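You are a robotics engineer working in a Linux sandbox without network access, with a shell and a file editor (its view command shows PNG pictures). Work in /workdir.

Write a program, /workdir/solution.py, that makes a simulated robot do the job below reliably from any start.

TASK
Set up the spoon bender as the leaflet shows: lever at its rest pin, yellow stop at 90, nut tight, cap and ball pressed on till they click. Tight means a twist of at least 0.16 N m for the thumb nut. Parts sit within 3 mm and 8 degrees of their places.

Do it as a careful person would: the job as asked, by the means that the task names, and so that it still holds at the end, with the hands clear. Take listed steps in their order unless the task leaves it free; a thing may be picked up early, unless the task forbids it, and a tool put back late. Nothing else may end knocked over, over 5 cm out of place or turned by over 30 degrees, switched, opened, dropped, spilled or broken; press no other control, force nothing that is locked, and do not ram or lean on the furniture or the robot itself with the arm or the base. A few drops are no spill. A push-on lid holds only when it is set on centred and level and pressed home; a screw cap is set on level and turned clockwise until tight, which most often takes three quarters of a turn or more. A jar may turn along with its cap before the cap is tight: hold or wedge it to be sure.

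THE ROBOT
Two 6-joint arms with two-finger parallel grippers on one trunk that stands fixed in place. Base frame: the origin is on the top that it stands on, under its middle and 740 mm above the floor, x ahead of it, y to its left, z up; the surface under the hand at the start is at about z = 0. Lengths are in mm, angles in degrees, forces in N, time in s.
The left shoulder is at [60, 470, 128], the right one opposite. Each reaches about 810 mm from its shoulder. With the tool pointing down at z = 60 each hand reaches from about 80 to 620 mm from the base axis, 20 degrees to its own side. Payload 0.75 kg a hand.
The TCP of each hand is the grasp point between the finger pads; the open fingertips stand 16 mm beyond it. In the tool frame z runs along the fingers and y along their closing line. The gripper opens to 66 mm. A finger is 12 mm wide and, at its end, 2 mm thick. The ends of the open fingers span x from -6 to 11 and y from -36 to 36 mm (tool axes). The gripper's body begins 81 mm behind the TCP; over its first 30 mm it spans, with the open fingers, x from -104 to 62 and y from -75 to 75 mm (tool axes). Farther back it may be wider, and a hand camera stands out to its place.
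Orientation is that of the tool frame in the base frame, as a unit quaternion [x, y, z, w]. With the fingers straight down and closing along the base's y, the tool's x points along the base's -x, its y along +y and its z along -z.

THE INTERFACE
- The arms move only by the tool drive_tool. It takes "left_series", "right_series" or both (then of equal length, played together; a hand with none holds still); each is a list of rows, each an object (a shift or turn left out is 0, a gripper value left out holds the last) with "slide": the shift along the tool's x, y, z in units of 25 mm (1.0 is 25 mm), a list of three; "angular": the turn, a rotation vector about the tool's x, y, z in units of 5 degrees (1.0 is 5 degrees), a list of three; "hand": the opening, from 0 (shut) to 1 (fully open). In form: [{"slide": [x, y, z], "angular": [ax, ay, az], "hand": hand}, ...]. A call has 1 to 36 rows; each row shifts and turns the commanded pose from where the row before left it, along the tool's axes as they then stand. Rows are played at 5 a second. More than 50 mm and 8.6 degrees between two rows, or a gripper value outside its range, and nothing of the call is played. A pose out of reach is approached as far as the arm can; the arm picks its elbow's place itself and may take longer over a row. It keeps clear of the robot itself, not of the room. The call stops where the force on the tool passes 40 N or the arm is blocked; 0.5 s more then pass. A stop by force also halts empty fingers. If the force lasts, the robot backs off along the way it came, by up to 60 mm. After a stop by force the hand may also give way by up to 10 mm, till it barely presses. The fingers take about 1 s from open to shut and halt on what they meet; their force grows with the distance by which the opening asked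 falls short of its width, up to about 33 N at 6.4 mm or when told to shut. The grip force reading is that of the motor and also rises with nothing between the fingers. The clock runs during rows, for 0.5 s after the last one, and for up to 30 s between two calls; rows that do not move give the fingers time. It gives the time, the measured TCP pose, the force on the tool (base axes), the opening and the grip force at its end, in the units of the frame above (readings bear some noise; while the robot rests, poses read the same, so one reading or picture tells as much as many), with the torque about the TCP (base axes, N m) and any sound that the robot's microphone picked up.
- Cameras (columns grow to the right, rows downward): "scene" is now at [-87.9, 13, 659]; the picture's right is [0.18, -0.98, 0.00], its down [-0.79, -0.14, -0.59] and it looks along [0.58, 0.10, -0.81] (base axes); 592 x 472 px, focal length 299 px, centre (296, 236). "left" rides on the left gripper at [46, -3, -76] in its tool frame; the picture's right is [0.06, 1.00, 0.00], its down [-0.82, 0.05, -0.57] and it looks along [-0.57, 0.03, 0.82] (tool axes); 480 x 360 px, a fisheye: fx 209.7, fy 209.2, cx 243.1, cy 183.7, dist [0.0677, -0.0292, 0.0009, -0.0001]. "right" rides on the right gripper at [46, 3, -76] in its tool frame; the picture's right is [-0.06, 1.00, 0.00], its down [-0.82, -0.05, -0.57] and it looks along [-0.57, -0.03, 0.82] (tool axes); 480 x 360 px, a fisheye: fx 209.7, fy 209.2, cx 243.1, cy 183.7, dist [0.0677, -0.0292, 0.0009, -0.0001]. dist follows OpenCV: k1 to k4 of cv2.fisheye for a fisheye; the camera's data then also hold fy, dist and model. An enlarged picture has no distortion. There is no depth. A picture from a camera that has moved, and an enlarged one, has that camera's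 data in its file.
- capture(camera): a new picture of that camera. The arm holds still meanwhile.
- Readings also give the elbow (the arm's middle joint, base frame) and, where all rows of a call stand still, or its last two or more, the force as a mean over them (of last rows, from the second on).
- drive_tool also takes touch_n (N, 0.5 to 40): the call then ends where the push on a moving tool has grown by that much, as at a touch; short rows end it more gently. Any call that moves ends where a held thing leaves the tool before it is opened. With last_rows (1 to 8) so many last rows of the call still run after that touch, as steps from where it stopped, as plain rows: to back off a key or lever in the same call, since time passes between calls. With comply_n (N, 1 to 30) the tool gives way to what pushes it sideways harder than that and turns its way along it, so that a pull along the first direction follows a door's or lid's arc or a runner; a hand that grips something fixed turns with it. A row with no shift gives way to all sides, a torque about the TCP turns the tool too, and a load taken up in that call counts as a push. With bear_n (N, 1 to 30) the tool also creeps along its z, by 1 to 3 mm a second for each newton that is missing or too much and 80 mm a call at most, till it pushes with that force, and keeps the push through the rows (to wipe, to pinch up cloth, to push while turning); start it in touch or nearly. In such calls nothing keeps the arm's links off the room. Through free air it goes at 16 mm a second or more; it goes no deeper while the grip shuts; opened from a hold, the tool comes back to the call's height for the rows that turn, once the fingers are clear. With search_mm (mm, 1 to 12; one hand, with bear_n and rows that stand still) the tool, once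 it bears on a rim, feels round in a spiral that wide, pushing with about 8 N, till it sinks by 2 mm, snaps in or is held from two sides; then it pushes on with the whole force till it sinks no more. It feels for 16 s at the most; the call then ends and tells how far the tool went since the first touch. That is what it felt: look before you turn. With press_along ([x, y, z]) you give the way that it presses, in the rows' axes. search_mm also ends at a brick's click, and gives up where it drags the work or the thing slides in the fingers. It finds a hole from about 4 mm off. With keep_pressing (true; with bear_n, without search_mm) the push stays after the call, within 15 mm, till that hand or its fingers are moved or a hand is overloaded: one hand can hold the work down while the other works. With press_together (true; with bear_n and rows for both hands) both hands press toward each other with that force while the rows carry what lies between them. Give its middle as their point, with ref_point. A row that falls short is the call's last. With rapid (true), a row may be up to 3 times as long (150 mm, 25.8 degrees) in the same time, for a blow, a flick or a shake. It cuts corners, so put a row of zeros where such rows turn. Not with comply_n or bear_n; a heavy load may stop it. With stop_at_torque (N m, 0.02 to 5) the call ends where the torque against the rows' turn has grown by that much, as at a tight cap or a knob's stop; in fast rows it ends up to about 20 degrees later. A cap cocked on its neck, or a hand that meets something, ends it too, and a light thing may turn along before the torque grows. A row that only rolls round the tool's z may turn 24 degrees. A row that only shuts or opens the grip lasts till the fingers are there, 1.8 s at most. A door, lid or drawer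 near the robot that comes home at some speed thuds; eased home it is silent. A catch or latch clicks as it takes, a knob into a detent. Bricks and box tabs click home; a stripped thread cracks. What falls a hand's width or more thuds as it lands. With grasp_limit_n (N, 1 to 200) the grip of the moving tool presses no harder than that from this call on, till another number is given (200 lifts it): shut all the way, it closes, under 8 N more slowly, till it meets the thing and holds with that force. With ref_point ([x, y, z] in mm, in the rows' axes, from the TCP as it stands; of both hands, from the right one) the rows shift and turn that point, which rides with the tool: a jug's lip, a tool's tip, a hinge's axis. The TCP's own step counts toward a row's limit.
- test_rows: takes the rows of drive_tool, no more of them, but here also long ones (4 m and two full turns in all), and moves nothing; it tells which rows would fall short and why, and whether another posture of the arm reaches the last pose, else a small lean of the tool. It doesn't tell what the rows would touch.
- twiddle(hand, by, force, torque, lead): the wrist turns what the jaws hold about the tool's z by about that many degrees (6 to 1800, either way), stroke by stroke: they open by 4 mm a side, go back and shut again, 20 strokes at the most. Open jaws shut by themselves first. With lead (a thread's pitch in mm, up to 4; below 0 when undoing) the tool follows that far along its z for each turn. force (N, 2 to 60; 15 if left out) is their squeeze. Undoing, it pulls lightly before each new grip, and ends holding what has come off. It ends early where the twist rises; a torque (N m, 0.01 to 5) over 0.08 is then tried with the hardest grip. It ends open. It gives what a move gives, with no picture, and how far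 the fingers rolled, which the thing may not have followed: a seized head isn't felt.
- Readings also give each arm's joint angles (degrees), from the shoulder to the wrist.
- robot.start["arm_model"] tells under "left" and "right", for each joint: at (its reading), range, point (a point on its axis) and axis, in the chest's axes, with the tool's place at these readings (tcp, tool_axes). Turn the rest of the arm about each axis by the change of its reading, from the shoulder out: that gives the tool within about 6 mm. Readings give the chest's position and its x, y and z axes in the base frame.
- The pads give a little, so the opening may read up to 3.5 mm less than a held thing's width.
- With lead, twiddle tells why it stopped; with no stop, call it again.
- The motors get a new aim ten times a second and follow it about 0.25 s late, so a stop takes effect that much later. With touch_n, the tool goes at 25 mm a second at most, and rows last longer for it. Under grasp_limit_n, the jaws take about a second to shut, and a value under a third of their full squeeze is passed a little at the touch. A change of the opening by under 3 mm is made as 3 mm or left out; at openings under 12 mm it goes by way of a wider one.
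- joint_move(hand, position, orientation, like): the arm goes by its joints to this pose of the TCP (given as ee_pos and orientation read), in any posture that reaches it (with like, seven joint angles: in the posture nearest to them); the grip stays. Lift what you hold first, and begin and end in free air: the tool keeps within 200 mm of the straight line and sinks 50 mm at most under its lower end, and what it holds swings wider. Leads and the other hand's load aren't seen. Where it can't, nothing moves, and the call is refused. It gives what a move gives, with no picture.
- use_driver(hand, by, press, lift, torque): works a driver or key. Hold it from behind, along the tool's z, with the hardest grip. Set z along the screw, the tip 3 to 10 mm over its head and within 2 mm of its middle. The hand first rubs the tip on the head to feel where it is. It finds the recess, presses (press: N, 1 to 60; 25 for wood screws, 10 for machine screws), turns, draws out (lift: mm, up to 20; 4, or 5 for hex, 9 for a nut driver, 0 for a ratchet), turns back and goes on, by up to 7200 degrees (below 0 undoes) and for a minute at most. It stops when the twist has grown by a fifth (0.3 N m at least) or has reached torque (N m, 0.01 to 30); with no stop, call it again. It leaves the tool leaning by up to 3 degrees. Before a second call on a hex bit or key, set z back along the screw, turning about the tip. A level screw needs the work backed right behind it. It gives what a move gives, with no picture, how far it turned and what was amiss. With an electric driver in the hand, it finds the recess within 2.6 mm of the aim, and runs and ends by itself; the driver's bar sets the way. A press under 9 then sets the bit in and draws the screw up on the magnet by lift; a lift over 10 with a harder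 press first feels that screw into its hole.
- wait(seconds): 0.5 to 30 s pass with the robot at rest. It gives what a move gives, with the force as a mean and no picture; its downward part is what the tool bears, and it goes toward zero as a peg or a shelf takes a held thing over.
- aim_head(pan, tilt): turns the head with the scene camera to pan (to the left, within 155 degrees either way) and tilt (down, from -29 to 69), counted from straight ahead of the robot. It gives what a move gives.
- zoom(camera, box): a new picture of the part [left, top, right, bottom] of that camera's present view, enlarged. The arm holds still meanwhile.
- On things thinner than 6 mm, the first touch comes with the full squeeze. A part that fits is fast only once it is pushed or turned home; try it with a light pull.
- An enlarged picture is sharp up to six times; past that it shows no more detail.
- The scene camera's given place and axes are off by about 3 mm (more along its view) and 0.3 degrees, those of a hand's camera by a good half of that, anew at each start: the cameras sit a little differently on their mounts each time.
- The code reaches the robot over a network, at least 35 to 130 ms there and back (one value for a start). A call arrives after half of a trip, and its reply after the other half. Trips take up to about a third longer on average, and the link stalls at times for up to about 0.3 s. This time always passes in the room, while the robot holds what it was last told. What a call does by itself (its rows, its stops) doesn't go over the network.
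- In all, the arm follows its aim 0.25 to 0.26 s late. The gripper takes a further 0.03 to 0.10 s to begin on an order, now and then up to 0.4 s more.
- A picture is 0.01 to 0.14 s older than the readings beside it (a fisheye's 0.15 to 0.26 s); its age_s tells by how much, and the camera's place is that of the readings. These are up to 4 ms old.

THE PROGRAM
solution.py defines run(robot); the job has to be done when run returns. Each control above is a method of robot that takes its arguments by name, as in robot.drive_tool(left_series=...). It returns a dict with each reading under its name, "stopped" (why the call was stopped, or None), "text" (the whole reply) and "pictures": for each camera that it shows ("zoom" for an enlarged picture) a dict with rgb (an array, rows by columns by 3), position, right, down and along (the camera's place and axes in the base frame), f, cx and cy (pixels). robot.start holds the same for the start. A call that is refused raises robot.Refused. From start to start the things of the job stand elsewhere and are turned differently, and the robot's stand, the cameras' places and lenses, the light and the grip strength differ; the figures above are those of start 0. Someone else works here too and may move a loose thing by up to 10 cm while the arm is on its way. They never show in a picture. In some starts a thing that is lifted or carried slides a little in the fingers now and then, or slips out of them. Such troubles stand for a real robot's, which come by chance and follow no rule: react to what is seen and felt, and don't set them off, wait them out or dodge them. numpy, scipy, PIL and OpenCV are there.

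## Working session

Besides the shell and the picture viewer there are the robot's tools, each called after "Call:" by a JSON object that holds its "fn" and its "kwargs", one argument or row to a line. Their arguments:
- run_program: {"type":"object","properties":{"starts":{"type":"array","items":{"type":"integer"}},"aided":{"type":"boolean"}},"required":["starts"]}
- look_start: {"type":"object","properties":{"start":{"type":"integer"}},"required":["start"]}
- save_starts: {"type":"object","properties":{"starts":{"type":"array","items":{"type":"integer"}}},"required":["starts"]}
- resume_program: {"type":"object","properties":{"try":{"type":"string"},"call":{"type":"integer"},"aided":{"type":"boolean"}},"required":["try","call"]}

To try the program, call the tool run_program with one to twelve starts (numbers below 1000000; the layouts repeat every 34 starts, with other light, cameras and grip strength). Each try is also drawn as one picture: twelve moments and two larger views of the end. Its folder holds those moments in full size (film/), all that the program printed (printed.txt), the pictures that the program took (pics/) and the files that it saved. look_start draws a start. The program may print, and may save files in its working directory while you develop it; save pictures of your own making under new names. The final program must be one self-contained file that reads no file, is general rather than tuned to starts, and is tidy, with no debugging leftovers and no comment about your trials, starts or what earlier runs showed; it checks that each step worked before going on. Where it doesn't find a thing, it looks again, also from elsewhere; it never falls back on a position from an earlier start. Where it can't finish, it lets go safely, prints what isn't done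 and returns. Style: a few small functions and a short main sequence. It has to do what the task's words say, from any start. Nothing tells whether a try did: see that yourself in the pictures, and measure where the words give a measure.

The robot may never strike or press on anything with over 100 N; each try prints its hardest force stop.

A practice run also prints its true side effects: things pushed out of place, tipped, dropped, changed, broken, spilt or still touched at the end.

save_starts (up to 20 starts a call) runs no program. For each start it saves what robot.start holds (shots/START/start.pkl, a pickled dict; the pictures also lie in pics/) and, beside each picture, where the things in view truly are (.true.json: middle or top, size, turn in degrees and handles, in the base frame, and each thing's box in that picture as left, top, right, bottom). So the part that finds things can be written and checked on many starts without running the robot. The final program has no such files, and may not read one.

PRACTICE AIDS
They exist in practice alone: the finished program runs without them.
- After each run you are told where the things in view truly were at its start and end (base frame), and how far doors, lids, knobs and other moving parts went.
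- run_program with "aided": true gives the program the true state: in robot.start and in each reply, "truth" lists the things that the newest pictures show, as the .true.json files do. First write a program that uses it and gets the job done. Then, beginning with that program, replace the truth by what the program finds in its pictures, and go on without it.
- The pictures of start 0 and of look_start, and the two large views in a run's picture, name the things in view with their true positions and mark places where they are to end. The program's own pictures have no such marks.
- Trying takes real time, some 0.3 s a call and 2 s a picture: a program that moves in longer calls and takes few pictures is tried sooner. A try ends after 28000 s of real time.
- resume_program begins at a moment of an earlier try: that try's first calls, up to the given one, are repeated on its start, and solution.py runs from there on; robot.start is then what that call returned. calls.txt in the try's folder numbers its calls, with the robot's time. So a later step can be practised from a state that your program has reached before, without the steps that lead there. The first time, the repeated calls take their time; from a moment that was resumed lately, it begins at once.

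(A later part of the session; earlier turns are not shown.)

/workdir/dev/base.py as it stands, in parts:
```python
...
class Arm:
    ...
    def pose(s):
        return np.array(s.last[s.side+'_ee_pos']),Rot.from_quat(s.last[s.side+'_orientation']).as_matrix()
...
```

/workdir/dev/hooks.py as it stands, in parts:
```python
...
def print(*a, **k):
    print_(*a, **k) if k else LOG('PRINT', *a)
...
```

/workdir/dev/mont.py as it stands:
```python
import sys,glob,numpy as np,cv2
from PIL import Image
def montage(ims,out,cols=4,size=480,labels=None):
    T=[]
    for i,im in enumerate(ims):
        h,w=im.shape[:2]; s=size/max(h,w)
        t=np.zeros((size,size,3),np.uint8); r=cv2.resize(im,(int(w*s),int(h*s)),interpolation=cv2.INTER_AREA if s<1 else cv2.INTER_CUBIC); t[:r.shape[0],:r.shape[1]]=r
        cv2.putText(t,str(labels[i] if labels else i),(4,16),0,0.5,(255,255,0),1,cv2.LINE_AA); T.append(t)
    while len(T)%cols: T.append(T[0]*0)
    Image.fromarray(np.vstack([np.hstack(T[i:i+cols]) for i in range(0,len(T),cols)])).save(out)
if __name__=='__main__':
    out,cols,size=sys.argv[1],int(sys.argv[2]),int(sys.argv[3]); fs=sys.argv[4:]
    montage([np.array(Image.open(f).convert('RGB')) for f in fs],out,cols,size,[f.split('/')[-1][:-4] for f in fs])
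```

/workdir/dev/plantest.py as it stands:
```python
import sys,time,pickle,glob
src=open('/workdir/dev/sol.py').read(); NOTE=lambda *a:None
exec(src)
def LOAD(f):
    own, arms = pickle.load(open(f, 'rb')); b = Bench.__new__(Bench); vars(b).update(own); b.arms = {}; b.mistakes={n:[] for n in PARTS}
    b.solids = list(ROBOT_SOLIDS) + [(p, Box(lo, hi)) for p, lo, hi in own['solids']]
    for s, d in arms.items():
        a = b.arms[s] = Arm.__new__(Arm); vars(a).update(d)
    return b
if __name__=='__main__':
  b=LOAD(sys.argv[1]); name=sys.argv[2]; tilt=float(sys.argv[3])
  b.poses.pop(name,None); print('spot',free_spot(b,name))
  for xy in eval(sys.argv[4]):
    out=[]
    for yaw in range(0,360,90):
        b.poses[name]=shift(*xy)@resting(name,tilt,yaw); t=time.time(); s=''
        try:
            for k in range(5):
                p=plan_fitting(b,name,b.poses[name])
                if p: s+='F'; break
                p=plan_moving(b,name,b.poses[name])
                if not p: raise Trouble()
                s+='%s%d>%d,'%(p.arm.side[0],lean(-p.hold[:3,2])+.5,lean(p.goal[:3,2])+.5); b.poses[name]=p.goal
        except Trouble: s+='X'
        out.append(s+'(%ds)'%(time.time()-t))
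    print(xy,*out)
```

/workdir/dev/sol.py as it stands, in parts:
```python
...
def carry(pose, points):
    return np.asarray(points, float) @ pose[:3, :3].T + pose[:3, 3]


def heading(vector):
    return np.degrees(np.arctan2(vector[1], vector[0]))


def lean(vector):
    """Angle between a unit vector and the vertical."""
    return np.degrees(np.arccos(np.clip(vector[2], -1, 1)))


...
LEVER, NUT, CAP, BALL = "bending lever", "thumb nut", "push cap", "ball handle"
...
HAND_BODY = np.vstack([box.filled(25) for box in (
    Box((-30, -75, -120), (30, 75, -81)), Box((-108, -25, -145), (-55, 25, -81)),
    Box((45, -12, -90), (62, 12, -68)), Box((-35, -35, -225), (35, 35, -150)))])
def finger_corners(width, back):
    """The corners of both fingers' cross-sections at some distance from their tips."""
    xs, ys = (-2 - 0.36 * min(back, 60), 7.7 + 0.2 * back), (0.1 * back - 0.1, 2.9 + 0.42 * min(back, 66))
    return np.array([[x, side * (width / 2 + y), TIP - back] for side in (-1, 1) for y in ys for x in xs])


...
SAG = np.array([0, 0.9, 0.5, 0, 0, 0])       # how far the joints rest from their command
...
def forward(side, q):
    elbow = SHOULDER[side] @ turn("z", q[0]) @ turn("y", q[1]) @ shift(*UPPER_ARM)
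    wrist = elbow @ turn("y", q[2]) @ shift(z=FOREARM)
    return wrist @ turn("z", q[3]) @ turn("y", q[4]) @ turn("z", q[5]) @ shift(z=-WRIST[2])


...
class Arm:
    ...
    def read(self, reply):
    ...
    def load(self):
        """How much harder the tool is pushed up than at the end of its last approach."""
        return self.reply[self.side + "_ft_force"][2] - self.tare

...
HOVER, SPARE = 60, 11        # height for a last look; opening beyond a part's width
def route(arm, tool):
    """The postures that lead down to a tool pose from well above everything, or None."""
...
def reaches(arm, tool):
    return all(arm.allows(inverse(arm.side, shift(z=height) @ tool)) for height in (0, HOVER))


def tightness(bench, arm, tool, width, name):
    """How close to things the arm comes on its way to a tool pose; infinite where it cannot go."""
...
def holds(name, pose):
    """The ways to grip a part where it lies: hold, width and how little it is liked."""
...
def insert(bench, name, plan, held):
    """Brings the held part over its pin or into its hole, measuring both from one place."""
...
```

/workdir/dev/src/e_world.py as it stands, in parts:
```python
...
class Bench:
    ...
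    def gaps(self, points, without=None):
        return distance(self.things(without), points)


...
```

```bash
cd /workdir; python3 dev/sum.py 028 | cut -c1-420
```

```text
##### 028_start12
spacer ring 0 @34: <l 0/0> h3 h1 S42.6 #68 left went: [-0.4, 0.1, -41.8], : sank S0.8 z-1.6
bending lever 0 @140: <r 0/0> h1 h1 <l 0/0> h2 h1 S-2.2 z0.2 L0.52 L0.05
forming die 0 @328: <l 0/0> h4 h1 S1.5 z0.1
thumb nut 0 @396: <l 0/0> h1 h1(0.59) S8.9|109|||||| #320 : tq|271 T(-136.6,0.06,0.37) z0.3 L0.05
roller 0 @574: <l 0/0> h2 L-0.02 h0 S25.2 #370 left went: [-0.6, -0.4, -0.3] S-0.3 L-0.81 z0.5
push cap 0 @642: <r 0/0> h2 h1 <l 0/0> h0 L-0.89 h1 S0.8 L-0.81 z1.6 #455 snap P 18 [ 0.91 -0.19 -0.7 ] [1.0, -1.4, 23.0] L-0.80 z0.1
ball handle 0 @760: !!no hand can get at ball handle
ball handle 1 @787: L-0.89 c(v71 0.15) z2.1 V[] !!no hand can get at ball handle
ball handle 2 @847: V[] c(v101 0.43) c(v101 0.55) !!ball handle is not where it was seen
ball handle 3 @943: L-0.83 c(v102 0.21) z10.0 V[] c(v118 0.42) c(v118 0.36) !!ball handle is not where it was seen
ball handle 4 @1048: V[] c(v133 0.50) c(v133 0.41) <r 90/26> !!fingers met something beside ball handle
ball handle 5 @1154: L-0.65 c(v134 0.25) z2.2~3 V[] <r 80/28> h1 h0 <l 45/36> h2 h1 <l 0/0> h1 L-0.96 h0 S1.1 L-0.77 z0.2 #799 snap P 18 [-0.04 -0.46 1.44] [1.7, -3.0, 24.4] L-0.79 z-0.6 L-0.55
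angle stop 0 @1521: <r 0/0> h1 h1 <l 0/0> h1 h1 S0.5 z2.5
tall stop 0 @1629: <r 0/0> h3 h2 <l 0/0> h2 h1 S-0.3 z0.4 L-0.53 !!The spoon bender is set up.
JUDGE spac 0.0 bend 1.0 form 0.0 thum 0.5 roll 0.5 push 0.5 ball 0.7 angl 0.2 tall 0.1
##### 028_start15
spacer ring 0 @32: <l 0/0> !!grip missed spacer ring
spacer ring 1 @118: c(v16 0.15) z28.1~2 V[] <l 0/0> h3 h0 S0.2 z-1.8
bending lever 0 @301: <l 0/0> h1 h0 S-1.7 z0.3 L2.32 L0.04
forming die 0 @412: <l 0/0> h1 h0 S3.6 z-0.2
thumb nut 0 @464: <l 0/0> h3(0.55) h1(0.59) S9.9|113|||||| #351 : tq|244 T(-143.6,0.04,0.35) z0.9 L0.05
roller 0 @637: <l 0/0> h1 L0.10(0.34) L0.10(0.34) h0 S33.4 #400 left went: [-0.4, 0.3, -33.3], : sank S-0.0 L0.06 z0.3
push cap 0 @691: <r 0/0> h0 h0 <l 0/0> h3 L0.12 h0 S8.5 #472 left went: [-0.2, 0.3, -8.4], snap, : sank S0.1 L0.28 z0.3
ball handle 0 @796: <r 61/21> h2 h1 c(v86 0.31) <l 0/0> h2 L0.24 h1 S2.6 L-0.04 z1.0 #575 snap P 32 [ 0.58 -0.95 -1.25] [-1.1, -0.9, 34.5] L-0.11 z-1.0 L-0.00
angle stop 0 @954: <r 0/0> h3 h1 <l 0/0> h2 h1 S0.4 z1.3
tall stop 0 @1057: c(v107 0.57) <r 20/20> h4 h2 <l 0/0> h1 h1 S-0.5 z0.4 L-0.01 !!The spoon bender is set up.
JUDGE spac 0.0 bend 0.5 form 0.0 thum 0.5 roll 0.5 push 0.5 ball 0.3 angl 0.2 tall 0.1
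##### 028_start16
spacer ring 0 @31: <l 0/0> h2 h1 S53.7~3 #68 left went: [-2.0, 2.6, -18.6], : sank S33.2 #71 left went: [0.0, -0.3, -33.6], : sank S-0.8 z0.1
bending lever 0 @150: <l 15/15> h1 h4r10 S30.7 #115 left went: [7.0, 0.7, -32.8], : sank S-3.6~8 h3(0.58)r4 S-1.2 z0.4 L1.80 L-0.28
forming die 0 @276: <l 0/0> h1 h1 S5.9 #217 left went: [0.0, 0.0, -5.6], : sank S0.2 z-0.1
thumb nut 0 @333: <l 0/0> h1 h0(0.55) S9.3|112|||||| #292 : tq|242 T(-139.1,0.09,0.41) z0.0 L-0.28
roller 0 @510: <l 15/15> h1 L-0.33 h1 S33.1 #346 left went: [-0.1, -0.4, -33.0], : sank S0.3 L-0.07 z1.0
push cap 0 @568: <r 0/0> h2 h0 <l 0/0> h1 L-0.03 h0 S0.7 L-0.10 z0.2 #435 snap P 18 [0.27 1.63 0.25] [-0.1, -1.1, 21.8] L-0.01 z0.4
ball handle 0 @682: <l 60/24> h3 h1 <l 0/0> h3 L-0.26 h0 S20.1~2 #508 left went: [-4.2, 3.3, -12.2], : sank S8.0~2 #510 left went: [0.7, -0.1, -7.4], : sank S0.8 L-0.87 z0.3 #525 snap P 18 [-0.25 -0.57 1.05] [-3.8, 5.3, 16.8] L-0.88 z-0.5 L-0.60
angle stop 0 @825: <r 0/0> h4 h1 <l 0/0> h1 h0 S0.7 z2.1
tall stop 0 @930: <r 30/30> h1 h0 <l 0/0> h2 h1 S15.0 #681 left went: [-0.1, 0.1, -14.7], : sank S0.2 z0.1 L-0.62 !!The spoon bender is set up.
JUDGE spac 0.0 bend 1.0 form 0.0 thum 0.5 roll 0.5 push 0.5 ball 1.7 angl 0.2 tall 0.1
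##### 028_start17
spacer ring 0 @29: <l 0/0> h1 h1 S0.8 z-0.9
bending lever 0 @133: <l 0/0> h1 h1 S-1.7 z0.2 L0.65 L-0.99 L-0.85 L0.11
forming die 0 @286: <l 0/0> h1 h0 S0.3 z1.1
thumb nut 0 @340: <l 0/0> h1 h0 S9.9|107|||||| #333 : tq|236 T(-140.3,0.03,0.36) z0.4 L0.04
roller 0 @508: <l 0/0> h1 L-0.09(0.41) h1 S0.7 L-0.23 z1.5
push cap 0 @561: <r 0/0> h1 h0 <l 0/0> h2 L-0.21 h1 S9.0 #457 left went: [-0.9, 1.8, -8.4], : sank S0.1 L-0.36 z1.0 #474 snap P 18 [1.36 0.39 0.48] [0.7, -1.4, 24.1] L-0.35 z0.5
ball handle 0 @681: <r 45/38> h2 h1 <l 0/0> h4 L-0.31 h2 S3.0 L-0.67 z2.2 #564 snap P 18 [ 0.07 -0.13 -0.18] [-1.0, 0.4, 24.4] L-0.46 z1.6 L-0.37
angle stop 0 @812: <l 10/10> h2 h1 S16.0 #604 left went: [-0.3, -0.8, -14.9], : sank S1.0 z2.1
tall stop 0 @859: <r 10/10> h2 h1 <l 0/0> h2 h1 S0.5 z0.7 L-0.38 !!The spoon bender is set up.
JUDGE spac 0.0 bend 1.0 form 0.0 thum 0.5 roll 0.5 push 1.0 ball 0.7 angl 0.2 tall 0.1
##### 028_start18
spacer ring 0 @29: <l 0/0> h1 h1 S-0.4 z-0.2
bending lever 0 @147: <l 0/0> h2 h1 S-0.8 z0.5 L3.79 L0.29 L0.02
forming die 0 @282: REPLAN [-15.58  4.81 -1.26] [ 0.05 0.02 -0. ] c(v36 0.00) c(v36 0.00) !!forming die is not where it was seen
forming die 1 @310: c(v37 0.19) z10.0 V[(die,(68,310,0,0))] <l 0/0> h2 h1 S-0.3 z0.1
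thumb nut 0 @399: <l 0/0> h3 h1 S9.3|106|||||| #355 : tq|238 T(-139.4,0.05,0.41) z0.2 L0.00
roller 0 @572: <l 0/0> h1 L-0.05 h1 S34.0 #406 left went: [-0.2, -2.1, -0.3] S33.8~4 #407 left went: [1.4, -2.0, 0.0] S33.9~6 L-0.05 h1 S-0.0 L-0.48 z0.3
push cap 0 @673: <l 0/0> h3 L-0.40 h1 S0.8 L-0.39 z0.9 #490 snap P 18 [ 0.59 0.24 -1.36] [-1.3, -1.6, 24.2] L-0.39 z0.3
ball handle 0 @743: <l 60/25> h1 h1 <l 0/0> h4 L-0.57 h1 S18.8 #565 left went: [-1.5, 2.0, -17.6], : sank S1.1 L-0.61 z0.5 #591 snap P 32 [-0.74 0.12 -1.1 ] [-0.8, -1.1, 34.9] L-0.56 z-0.8 L-0.45
angle stop 0 @898: <l 5/5> h2 h1 S0.6 z1.4
tall stop 0 @950: <l 0/0> h1 h1 S-0.6 z0.0 L-0.45 !!The spoon bender is set up.
JUDGE spac 0.0 bend 1.0 form 0.0 thum 0.5 roll 1.0 push 1.0 ball 0.7 angl 0.2 tall 0.1
##### 028_start19
spacer ring 0 @34: <l 0/0> h0 h1 S0.1 z-1.0
bending lever 0 @150: <l 0/0> h1 h1 S-2.5 z0.1 L3.19 L-0.19
forming die 0 @270: <l 0/0> h1 h1 S3.0 z0.4
thumb nut 0 @326: <l 0/0> h0 h0 S13.5 #255 left went: [0.0, 0.0, -1.1] S12.3 #257 left went: [-0.2, -0.8, -2.3] S9.9|115 #263 : F 48 N|136|| #281 : tq|92 T(-110.9,0.05,0.15)|261|||| #325 : tq|103 T(-115.3,0.09,0.42) z0.4 L-0.19
roller 0 @608: <l 20/20> h1 L-0.13 h1 S0.3 L0.04 c(v54 0.50) z15.9 !!roller is not fast on its seat
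roller 1 @678: L0.02 z1.3 L0.85 z0.7
push cap 0 @719: <r 0/0> h1 h0 <l 0/0> h0 L0.86 h0 S0.8 L0.85 z1.3 #504 snap P 18 [ 0.02 -0.27 -1.9 ] [-0.9, 0.3, 19.6] L0.82 z0.2
ball handle 0 @835: <l 90/10> h1 h1 <r 60/24> h6(0.47) h1(0.57) <l 0/0> h4 L0.72 h1 S18.6 #614 left went: [-0.3, 0.9, -17.6], : sank S1.2 L1.30 z0.3 #629 snap P 18 [-0.52 -1.49 0.07] [-3.1, 4.5, 17.7] L1.30 z-0.8 L1.42 L-0.92 L-0.49
angle stop 0 @1111: <r 0/0> h2 h2 <l 0/0> h2 h1 S0.3 z2.6
tall stop 0 @1223: c(v104 0.51) <r 20/20> h1 h1 <l 0/0> h1 h1 S0.3 z0.4 L-0.47 !!The spoon bender is set up.
JUDGE spac 0.0 bend 1.0 form 0.0 thum 0.5 roll 0.5 push 0.5 ball 0.7 angl 0.2 tall 0.1
```

```bash
cd /workdir; grep -A52 "== thumb nut 0" runs/028_start19/log.txt | cut -c1-170 | grep -v tight | head -40; cat dev/dr.py; python3 dev/dr.py runs/028_start19 248 296 "[275,130,90]" | cut -c1-170
```

```text
== thumb nut 0 t 326.5
  close v40 sup 0.68
  close v40 sup 0.68
  moved [ 0.56  0.33 -0.57] [0.   0.01 0.  ] 
 take left w 30.5 slant 0 tilt 0 to [274.16 128.73  72.5 ] 0
  held v41 sup 0.64 [ 0.71 -0.07 30.5 ] [-0.11 -0.43 -0.16  0.47  0.98 -0.  ] w 30.1
  held v44 sup 0.62 [ 0.83  0.18 30.21] [-0.29  0.02  0.28 -0.75 -0.44 -0.  ] w 30.1
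  entry [-0.57  0.25 16.47] [0.57 1.39 0.16]
  stuck [ 0.03 -1.02 13.49] [-1.0, -0.8, 12.9] 30.1
   # 255 {'the left tool went since the first touch': '[0.0, 0.0, -1.1]'}
  stuck [-0.05 -1.39 12.33] [2.1, -5.0, 11.9] 30.1
   # 257 {'the left tool went since the first touch': '[-0.2, -0.8, -2.3]'}
  stuck [ 0.77 -1.78  9.9 ] [7.7, 2.0, 14.1] 30.4
  stroke 115 0.15 [-1.43  1.75 -2.66] 30.1
   # 263 {'stopped in row 9 (left hand)': 'the force on the tool passed its limit at 48 N (the readings are from '}
  stroke 136 0.1 [-2.4   3.34 -4.8 ] 31.0
  stroke 299 0.08 [-0.06  2.57 -1.07] 31.0
  stroke 299 0.1 [-0.16  2.77  1.06] 31.0
   # 281 {'stopped in row 7 (left hand)': 'the torque grew by the amount asked; the commanded pose is now the mea'}
  stroke 92 -0.09 [-18.43  -1.75   1.11] 18.3
  stroke 261 0.2 [ 3.15  2.34 -0.56] 31.3
  stroke 301 0.12 [-0.09  2.46 -1.33] 31.3
  stroke 299 0.09 [ 0.52  2.15 -1.23] 31.3
  stroke 300 0.15 [ 0.93  2.19 -1.77] 31.3
  stroke 299 0.13 [ 0.09  2.45 -0.74] 31.3
   # 325 {'stopped in row 8 (left hand)': 'the torque grew by the amount asked; the commanded pose is now the mea'}
  stroke 103 -0.01 [-8.59  3.03 -2.98] 29.1
  close v45 sup 0.88
  seat [-0.23  0.3   0.36 -0.    0.01 -0.  ]
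"""python3 dev/dr.py RUN n0 n1 [x,y,z]: the drives of a run"""
import sys; sys.path.insert(0,'/workdir/dev')
from stiff import *
D=pickle.load(open('/workdir/runs/%s/drives.pkl'%sys.argv[1],'rb')); p=eval(sys.argv[4]) if len(sys.argv)>4 else [0,0,0]
for d in D:
    if not int(sys.argv[2])<=d['n']<=int(sys.argv[3]): continue
    T=forward(d['side'],d['q']+d['off'])
    print(d['n'],d['side'][0],carry(T,p).round(1),T[:2,2].round(2),d['F'],d['w'],*(['q',d['q'].round()] if len(sys.argv)>5 else []),'STOP' if d['stop'] else '',d['heard'] or '')Traceback (most recent call last):
  File "/workdir/dev/dr.py", line 4, in <module>
    D=pickle.load(open('/workdir/runs/%s/drives.pkl'%sys.argv[1],'rb')); p=eval(sys.argv[4]) if len(sys.argv)>4 else [0,0,0]
                  ~~~~^^^^^^^^^^^^^^^^^^^^^^^^^^^^^^^^^^^^^^^^^^^^^^^^
FileNotFoundError: [Errno 2] No such file or directory: '/workdir/runs/runs/028_start19/drives.pkl'
```

```bash
cd /workdir; python3 - <<'E'
import sys; sys.path.insert(0,'/workdir/dev')
from stiff import *
D=pickle.load(open('/workdir/runs/028_start19/drives.pkl','rb'))
for d in D:
    if 254<=d['n']<=302 and not 285<d['n']<294:
        T=forward(d['side'],d['q']+d['off']); A=forward(d['side'],d['aim']+SAG+d['off'])
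        print(d['n'],d['rows'],T[:3,3].round(1),(A-T)[:3,3].round(1),'q5 %.0f %.0f'%(d['q'][5],d['aim'][5]),d['F'],d['T'][2],d['w'],'STOP' if d['stop'] else '',d['heard'] or '')
E
sed -n '259,263p' runs/028_start19/calls.txt
```

```text
254 2 [274.1 128.4 116. ] [ 3.1  0.9 -4.2] q5 34 35 [-1.0, -0.8, 12.9] 0.01 30.1  
255 2 [273.9 128.5 114.9] [0. 0. 0.] q5 35 35 [0.6, -6.1, 8.2] 0.11 30.1  
256 2 [273.8 128.6 114.8] [ 0.2  0.6 -3.9] q5 35 35 [2.1, -5.0, 11.9] -0.03 30.1  
257 2 [273.9 127.6 112.6] [0. 0. 0.] q5 35 35 [8.4, 0.1, 8.2] 0.1 30.4  
258 2 [273.8 127.7 112.5] [-0.3  0.6 -3.9] q5 35 35 [8.0, 1.4, 10.1] -0.08 30.4  
259 2 [273.8 127.7 112.4] [-0.7  1.3 -7.8] q5 34 35 [7.7, 2.0, 14.1] -0.08 30.4  
260 9 [272.4 129.4 110.7] [ 0.8 -0.4 -6.1] q5 149 150 [5.6, 4.3, 13.2] 0.15 30.1  
261 3 [272.4 129.5 110.7] [ 1.9 -2.4 -0.8] q5 149 150 [6.2, 3.6, 6.6] 0.13 30.1  
262 2 [266.5 126.1 109.1] [5.9 3.4 1.6] q5 149 149 [1.8, 3.0, 2.8] 0.03 42.8  
263 15 [263.4  97.9 114.4] [0. 0. 0.] q5 9 9 [-0.2, 1.3, 0.4] 0.04 42.2 STOP 
264 4 [273.1 124.5 109.7] [-0.2  2.8  3.7] q5 14 13 [3.2, -5.0, -0.7] -0.09 42.2  
265 2 [274.9 126.8 109.6] [-2.1  0.5  3.7] q5 14 13 [2.8, -2.2, 0.6] -0.06 30.7  
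266 11 [271.4 131.  108.1] [ 1.4 -3.7  5.3] q5 150 149 [-1.3, 0.7, 0.8] 0.1 31.0  
267 2 [272.  129.2 108.5] [-0.6  1.8 -0.4] q5 150 150 [-0.5, 0.2, -2.4] 0.02 41.9  
268 15 [272.7 127.8 109.1] [-1.3  3.2 -1.1] q5 -150 -150 [1.2, -0.7, -1.6] -0.07 41.9  
269 2 [272.5 128.2 110.8] [0.  2.5 0.4] q5 -150 -150 [-0.8, 1.0, -2.1] -0.02 41.9  
270 2 [273.6 128.7 111. ] [-1.1  2.   0.2] q5 -150 -150 [0.8, -0.4, 0.6] 0.0 30.7  
271 21 [273.7 130.2 111.3] [-1.2  0.5 -0. ] q5 149 150 [0.2, 2.0, 0.5] 0.08 31.0  
272 2 [273.9 129.2 112. ] [-0.1  1.1 -0.7] q5 149 149 [0.0, 0.6, -1.7] 0.05 42.2  
273 15 [273.8 127.8 112.9] [-0.1  2.4 -1.6] q5 -149 -150 [0.1, 0.9, -1.7] -0.05 42.2  
274 2 [274.  127.6 113. ] [-0.3  2.5 -3.5] q5 -149 -150 [0.9, 0.5, -0.4] -0.01 42.2  
275 2 [273.9 126.8 113.2] [-0.2  3.3 -3.7] q5 -150 -150 [2.3, -1.5, 1.6] -0.07 30.7  
276 21 [273.6 130.4 112.1] [ 0.1 -0.3 -2.6] q5 150 150 [-0.4, 2.3, -0.2] 0.1 31.0  
277 2 [274.  129.4 112.1] [-0.4  1.   0. ] q5 150 150 [-0.3, 1.5, -1.7] 0.04 41.9  
278 15 [273.5 127.6 112.8] [ 0.1  2.9 -0.7] q5 -149 -150 [1.1, -1.1, -0.1] -0.06 41.9  
279 2 [274.6 126.2 113.1] [-0.8  4.4 -3.9] q5 -149 -150 [0.3, -0.5, 0.1] 0.0 41.9  
280 2 [273.8 126.1 113.1] [ 0.   4.5 -3.9] q5 -149 -150 [0.2, -1.3, 1.2] 0.02 30.7  
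281 21 [255.4 125.9 110.9] [0. 0. 0.] q5 -58 -58 [-1.1, 1.9, -0.4] -0.09 18.3 STOP 
282 2 [255.7 125.7 110.9] [-0.3  0.2  0. ] q5 -58 -58 [0.7, -0.7, 0.5] -0.02 41.9  
283 6 [249.2 112.  115.8] [ 6.1 14.  -4.9] q5 -149 -150 [0.5, -11.7, -0.3] -0.38 42.2  
284 4 [278.3 136.7 110.1] [ 1.   4.8 -5.4] q5 -145 -145 [-1.0, -0.9, 2.9] 0.06 42.2  
285 4 [279.  138.4 108.1] [ 0.3  3.1 -3.4] q5 -140 -140 [-0.4, -0.6, 1.1] 0.05 41.9  
294 3 [276.5 137.3 106.5] [ 2.8  4.2 -1.8] q5 -121 -120 [-0.3, -3.1, 0.3] 0.14 30.4  
295 3 [276.8 137.3 106.6] [ 2.5  4.1 -1.8] q5 -119 -117 [-0.9, -3.3, -0.5] 0.12 30.4  
296 3 [277.  137.1 106.6] [ 2.3  4.4 -1.9] q5 -116 -115 [0.4, -3.5, -0.1] 0.17 30.4  
297 3 [277.3 137.  106.6] [ 1.9  4.5 -1.9] q5 -114 -112 [0.9, -3.6, -0.1] 0.13 30.4  
298 3 [277.5 137.  106.4] [ 1.8  4.5 -1.6] q5 -111 -110 [1.3, -5.5, -0.6] 0.15 30.4  
299 2 [277.5 137.  106.4] [ 1.8  4.5 -1.6] q5 -111 -110 [0.7, -4.7, -0.8] 0.08 31.0  
300 19 [276.9 130.  108.9] [ 2.4 11.5 -4.2] q5 150 151 [0.1, -8.9, -2.8] 0.2 31.3  
301 2 [277.6 134.9 108.3] [-0.7 -4.9  0.5] q5 150 150 [0.1, -3.1, 1.7] 0.14 42.8  
302 15 [278.1 140.  105.7] [ -1.1 -10.    3.2] q5 -149 -150 [-2.1, 1.9, 1.4] -0.1 42.8  
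259 402.6 s drive_tool
260 406.7 s drive_tool
261 407.9 s drive_tool
262 409.1 s drive_tool
263 411.4 s drive_tool
```

```bash
cd /workdir; shopt -s nullglob; R=runs/028_start12; python3 dev/mont.py view/m.png 4 380 runs/028_start19/v054_close*.jpg runs/028_start19/v05[6-7]_close*.jpg runs/028_start15/v015_close*.jpg $R/v101_close*.jpg $R/v118_close*.jpg $R/v133_close*.jpg $R/v15*_close_ball*.jpg $R/pics/000_scene.png; grep -A12 "== spacer ring 0" runs/028_start15/log.txt | cut -c1-250; grep -E "^survey|== ball|  take|moved" $R/log.txt | sed -n '/== ball handle 0/,$p' | cut -c1-150 | head -20;  grep -m1 survey $R/log.txt | cut -c1-100
```

```text
== spacer ring 0 t 32.2
survey {'handle': (185, 124, 11, 80), 'cap': (217, -95, 0, 0), 'angle': (331, -152, -1, 0), 'nut': (352, 388, 0, 0), 'ring': (403, 117, 0, 0), 'lever': (219, -53, 0, 0), 'roller': (245, 361, 0, 0), 'die': (378, 291, 0, 0), 'stop': (532, -151, -1, 0)}
  close v15 sup 0.68
  close v15 sup 0.68
  moved [-0.58 -0.29 -2.71] [-0.02  0.01 -0.  ] 
 take left w 34 slant 0 tilt 0 to [277.16 133.14  30.  ] 0
PRINT the grip missed the spacer ring
state 57 spacer ring
== spacer ring 1 t 118.6
  close v16 sup 0.15
  seat [ 2.03  1.41 28.15 -0.    0.   -0.  ]
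survey {'handle': (185, 124, 11, 80), 'cap': (217, -95, 0, 0), 'angle': (332, -152, -1, 0), 'nut': (352, 388, 0, 0), 'lever': (219, -53, 0, 0), 'roller': (245, 361, 0, 0), 'die': (378, 291, 0, 0), 'stop': (532, -151, -1, 0)} 12503
  close v32 sup 0.63
== ball handle 0 t 760.9
== ball handle 1 t 787.6
survey {'angle': (437, -148, -1, 0), 'stop': (488, -146, -1, 0)} 15285
== ball handle 2 t 847.6
survey {'angle': (437, -148, -1, 0), 'stop': (488, -146, -1, 0)} 15201
== ball handle 3 t 943.5
survey {'angle': (437, -148, -1, 0), 'stop': (488, -146, -1, 0)} 15252
== ball handle 4 t 1048.9
survey {'angle': (438, -148, -1, 0), 'stop': (488, -146, -1, 0)} 15236
  moved [  8.41 -12.19  -8.81] [ 1.92  0.19 -0.  ] 
== ball handle 5 t 1154.7
survey {'angle': (437, -148, -1, 0), 'stop': (488, -146, -1, 0)} 15211
  moved [ 1.11 -2.33 -7.91] [-0.26 -0.89 -0.  ] 
  moved [-4.2  -5.41 -0.35] [ 3.23  2.9  -0.  ] 
  moved [-0.85 -0.39 -1.23] [-0.01  0.01  0.  ] 
  moved [-2.27  0.85  0.89] [ 0.03 -0.04 -0.  ] 
  moved [-0.7  -0.11  2.09] [ 0.01 -0.   -0.  ] 
  moved [-7.64 -1.75 -2.2 ] [ 0.09 -0.12  0.  ] 
  moved [1.67 1.73 0.31] [-0.07  0.01  0.  ] 
survey {'handle': (558, -128, 11, 81), 'cap': (184, -112, 0, 0), 'angle': (438, -148, -1, 0), 'nut':
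```

View /workdir/view/m.png

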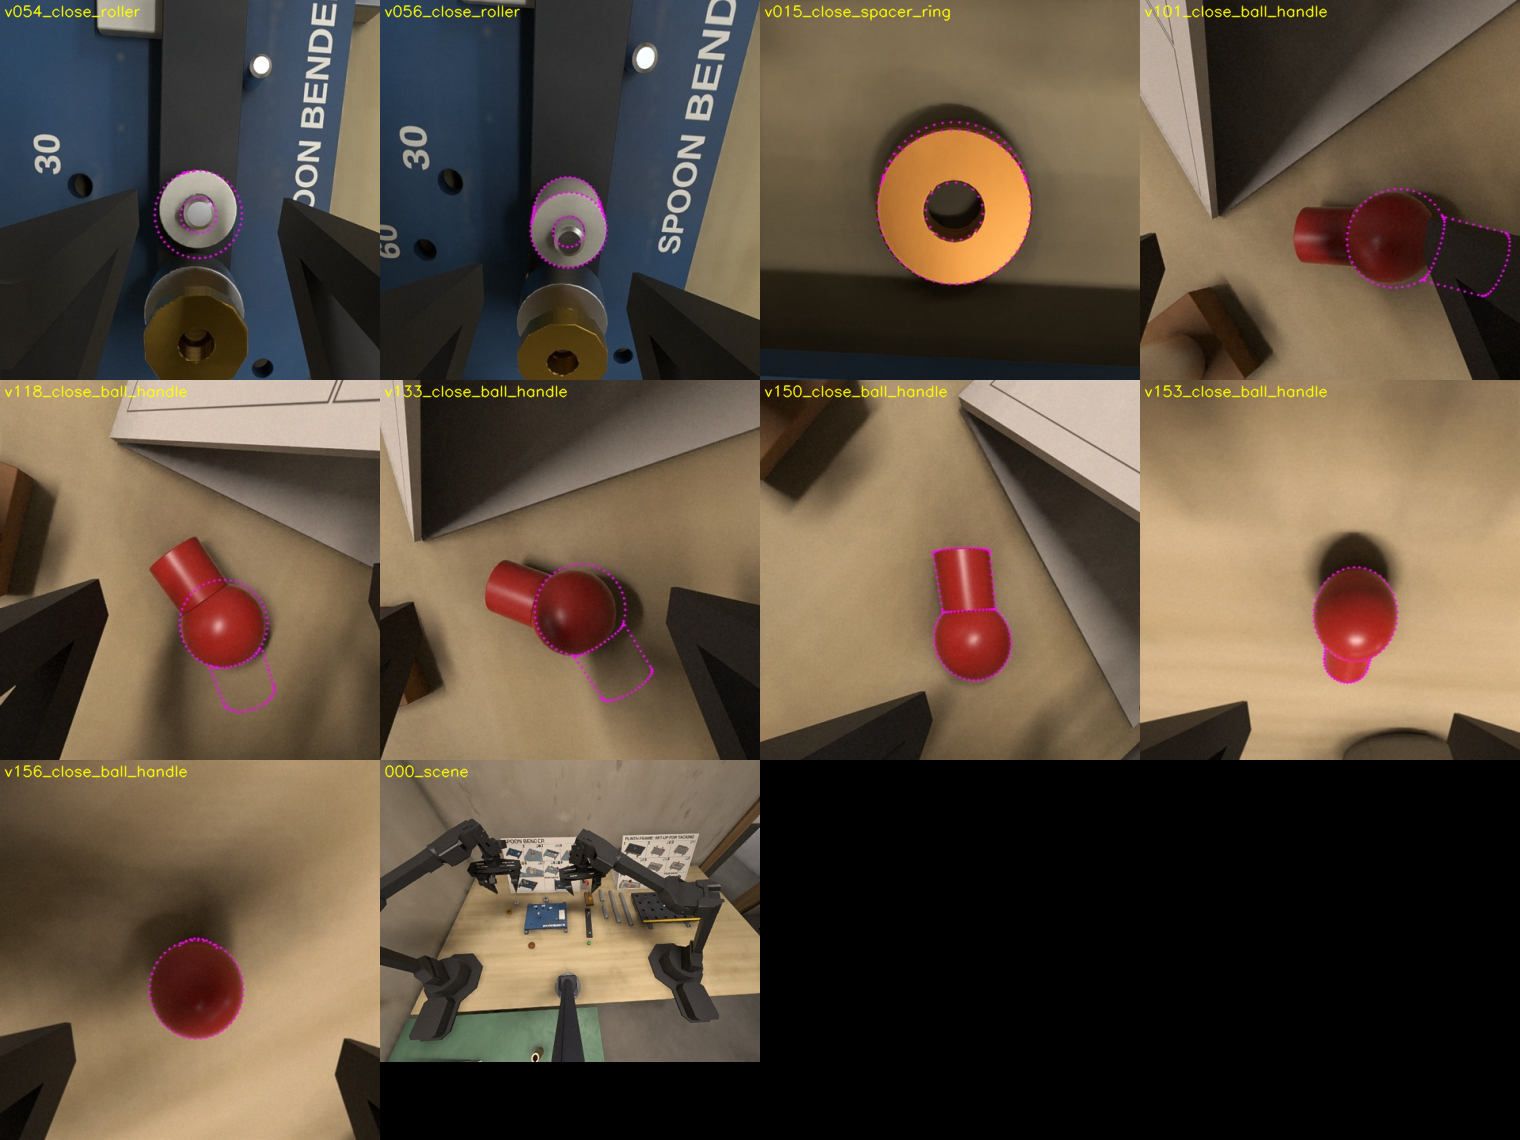

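```bash
cd /workdir; export OMP_NUM_THREADS=1 OPENBLAS_NUM_THREADS=1; grep -B1 "== ball handle 0" runs/028_start12/log.txt; cat > /tmp/a.py <<'E'
import sys,re; sys.path.insert(0,'/workdir/dev')
from plantest import *
np.set_printoptions(suppress=True,precision=1,linewidth=200)
L=open('runs/028_start12/log.txt').read()
n=re.findall(r'state (\d+) ball',L)[0]
b=LOAD('runs/028_start12/state_%s.pkl'%n); pose=b.poses[BALL]; print(carry(pose,[[0,0,0],[0,0,25],[0,0,33.5]]))
print('leaflet',carry(b.solids[3][0],[[-210,0,0],[210,0,0],[210,301,0],[210,301,-170],[210,0,-170]]))
d=pickle.load(open('runs/028_start12/v150.pkl','rb')); print(carry(d['fit'],[[0,0,0],[0,0,25],[0,0,33.5]]))
arm=b.arms['right']; res=[]
for hold,width,cost in holds(BALL,pose):
    tool=pose@hold
    if not reaches(arm,tool): continue
    postures=route(arm,tool); postures = np.linspace(postures[:-1], postures[1:], 4, axis=1)[:, 1:].reshape(-1, 6)
    F=[];B=[]
    for k,q in enumerate(postures):
        p=forward('right',q); F.append(carry(p,np.vstack([finger_corners(width+SPARE if k>5 else 66,bk) for bk in (0,6,13,21,30,40,52,66,82)]))); B.append(carry(p,HAND_BODY))
    gf=[b.gaps(f,BALL).min() for f in F]; gb=[b.gaps(f,BALL).min()-5 for f in B]
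    res.append((min(gf+gb),min(gf),np.argmin(gf),min(gb),np.argmin(gb),width,lean(-hold[:3,2]),lean(-tool[:3,2]),heading(tool[:2,2]),tightness(b,arm,tool,width+SPARE,BALL)))
print(len(res)); print(np.array(sorted(res)[::-1][:12]))
E
python3 /tmp/a.py
```

```text
state 461 ball handle
== ball handle 0 t 760.9
[[ 558.1 -127.6   11.3]
 [ 578.5 -141.5   15.4]
 [ 585.4 -146.2   16.8]]
leaflet [[ 527.3  319.9    0. ]
 [ 512.7  -99.9    0. ]
 [ 655.3 -104.9  265. ]
 [ 804.9 -110.1  184.4]
 [ 662.3 -105.1  -80.6]]
[[ 558.  -132.     3.6]
 [ 577.5 -147.     7.9]
 [ 584.2 -152.1    9.3]]
93
[[ -0.5  -0.5   7.    2.1   8.   50.   90.   52.3  48.3   inf]
 [ -2.7  -2.4   8.   -2.7   8.   50.   90.   23.6  33.3   inf]
 [ -3.6  -3.6   7.    6.1   8.   50.   90.   52.3  48.3   inf]
 [ -3.8  -3.8   7.    2.2   8.   50.   90.   42.6  45.3   inf]
 [ -3.9  -2.8   8.   -3.9   7.   50.   90.   32.9  40.8   inf]
 [ -4.7  -4.7   8.    4.4   8.   50.   90.   37.7  43.3   inf]
 [ -4.8  -4.8   8.    5.3   8.   50.   90.   37.7  43.3   inf]
 [ -4.9  -4.9   8.    5.2   8.   50.   90.   28.2  37.6   inf]
 [ -5.   -5.    8.    3.2   8.   50.   90.   42.6  45.3   inf]
 [ -5.7  -5.7   8.    6.3   8.   50.   90.   32.9  40.8   inf]
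 [ -8.3  -2.3   5.   -8.3   7.   33.   80.   16.5  59.    inf]
 [ -9.2  -9.    8.   -9.2   8.   33.  124.6  49.2  -8.9   inf]]
```

```bash
cd /workdir; python3 - <<'E'
import sys; sys.path.insert(0,'/workdir/dev')
from stiff import *
for k in (15,32): print(pickle.load(open('runs/028_start15/v%03d.pkl'%k,'rb'))['fit'][:3,3])
E
python3 dev/dr.py 028_start15 42 57 | cut -c1-120; grep -A16 "== roller 0" runs/028_start18/log.txt | cut -c1-140 | tail -11
```

```text
[401.99  116.513  -2.714]
[393.237  49.35   -3.469]
42 l [389.1 106.   73.3] [ 0. -0.] [-0.9, 1.6, 1.4] 45.0  
43 l [391.8 109.3  53. ] [-0. -0.] [-0.5, -0.4, 1.6] 45.0  
44 l [394.4 113.   41.6] [-0. -0.] [-0.5, -0.4, 1.9] 45.0  
45 l [398.3 115.6  34.5] [-0. -0.] [-0.1, -1.1, 1.8] 45.0  
46 l [398.2 116.   29.6] [-0. -0.] [0.4, -0.5, 2.2] 45.0  
47 l [400.1 117.1  24.8] [-0. -0.] [0.1, 0.1, 2.2] 45.0  
48 l [400.  117.2  17.4] [-0. -0.] [-0.8, 0.3, 7.7] 44.7  
49 l [399.9 117.1  17.3] [-0. -0.] [-2.5, 2.8, 8.8] 44.6  
50 l [399.9 117.   17.3] [-0. -0.] [-2.0, 2.1, 10.1] 44.4  
51 l [399.9 116.9  17.3] [-0. -0.] [-2.3, 1.6, 13.2] 44.2  
52 l [401.2 115.7  17.7] [ 0.   -0.01] [-1.3, 0.4, -0.6] 45.0  
53 l [401.7 115.8  17.8] [ 0.01 -0.01] [-1.1, 1.4, 0.4] 0.0  
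54 l [401.8 115.6  17.7] [ 0.01 -0.01] [-1.2, 2.2, -0.4] 45.1  
55 l [402.3 116.   66.9] [-0.    0.01] [0.4, 0.5, -3.3] 45.1  
56 l [303.3 217.8 206.3] [ 0.02 -0.02] [3.3, -3.1, 1.5] 45.1  
57 l [309.6 432.4 241.9] [ 0.   -0.01] [3.0, -0.1, 0.8] 45.1  
  lever -0.05 v60 sup 0.96
  held v61 sup 0.79 [ 0.37 -0.44 21.75] [-0.06 -0.86 -0.11 -0.14  0.15  0.  ] w 24.4
  entry [-1.51  0.08 35.02] [-0.04 -0.25 -0.3 ]
  stuck [-0.38 -1.71 33.98] [-2.3, 1.5, 9.9] 24.4
   # 406 {'the left tool went since the first touch': '[-0.2, -2.1, -0.3]'}
  stuck [-0.51 -4.15 33.82] [3.4, -1.1, 9.7] 24.4
   # 407 {'the left tool went since the first touch': '[1.4, -2.0, 0.0]'}
  stuck [ 0.77 -6.37 33.91] [4.7, -3.3, 7.5] 24.4
  lever -0.05 v63 sup 0.93
  held v64 sup 0.76 [ 0.14 -0.47 21.01] [ 0.18 -0.15  0.73 -0.65 -1.63 -0.  ] w 24.4
  entry [ 0.64 -0.09 36.19] [ 0.22  0.11 -0.02]
```

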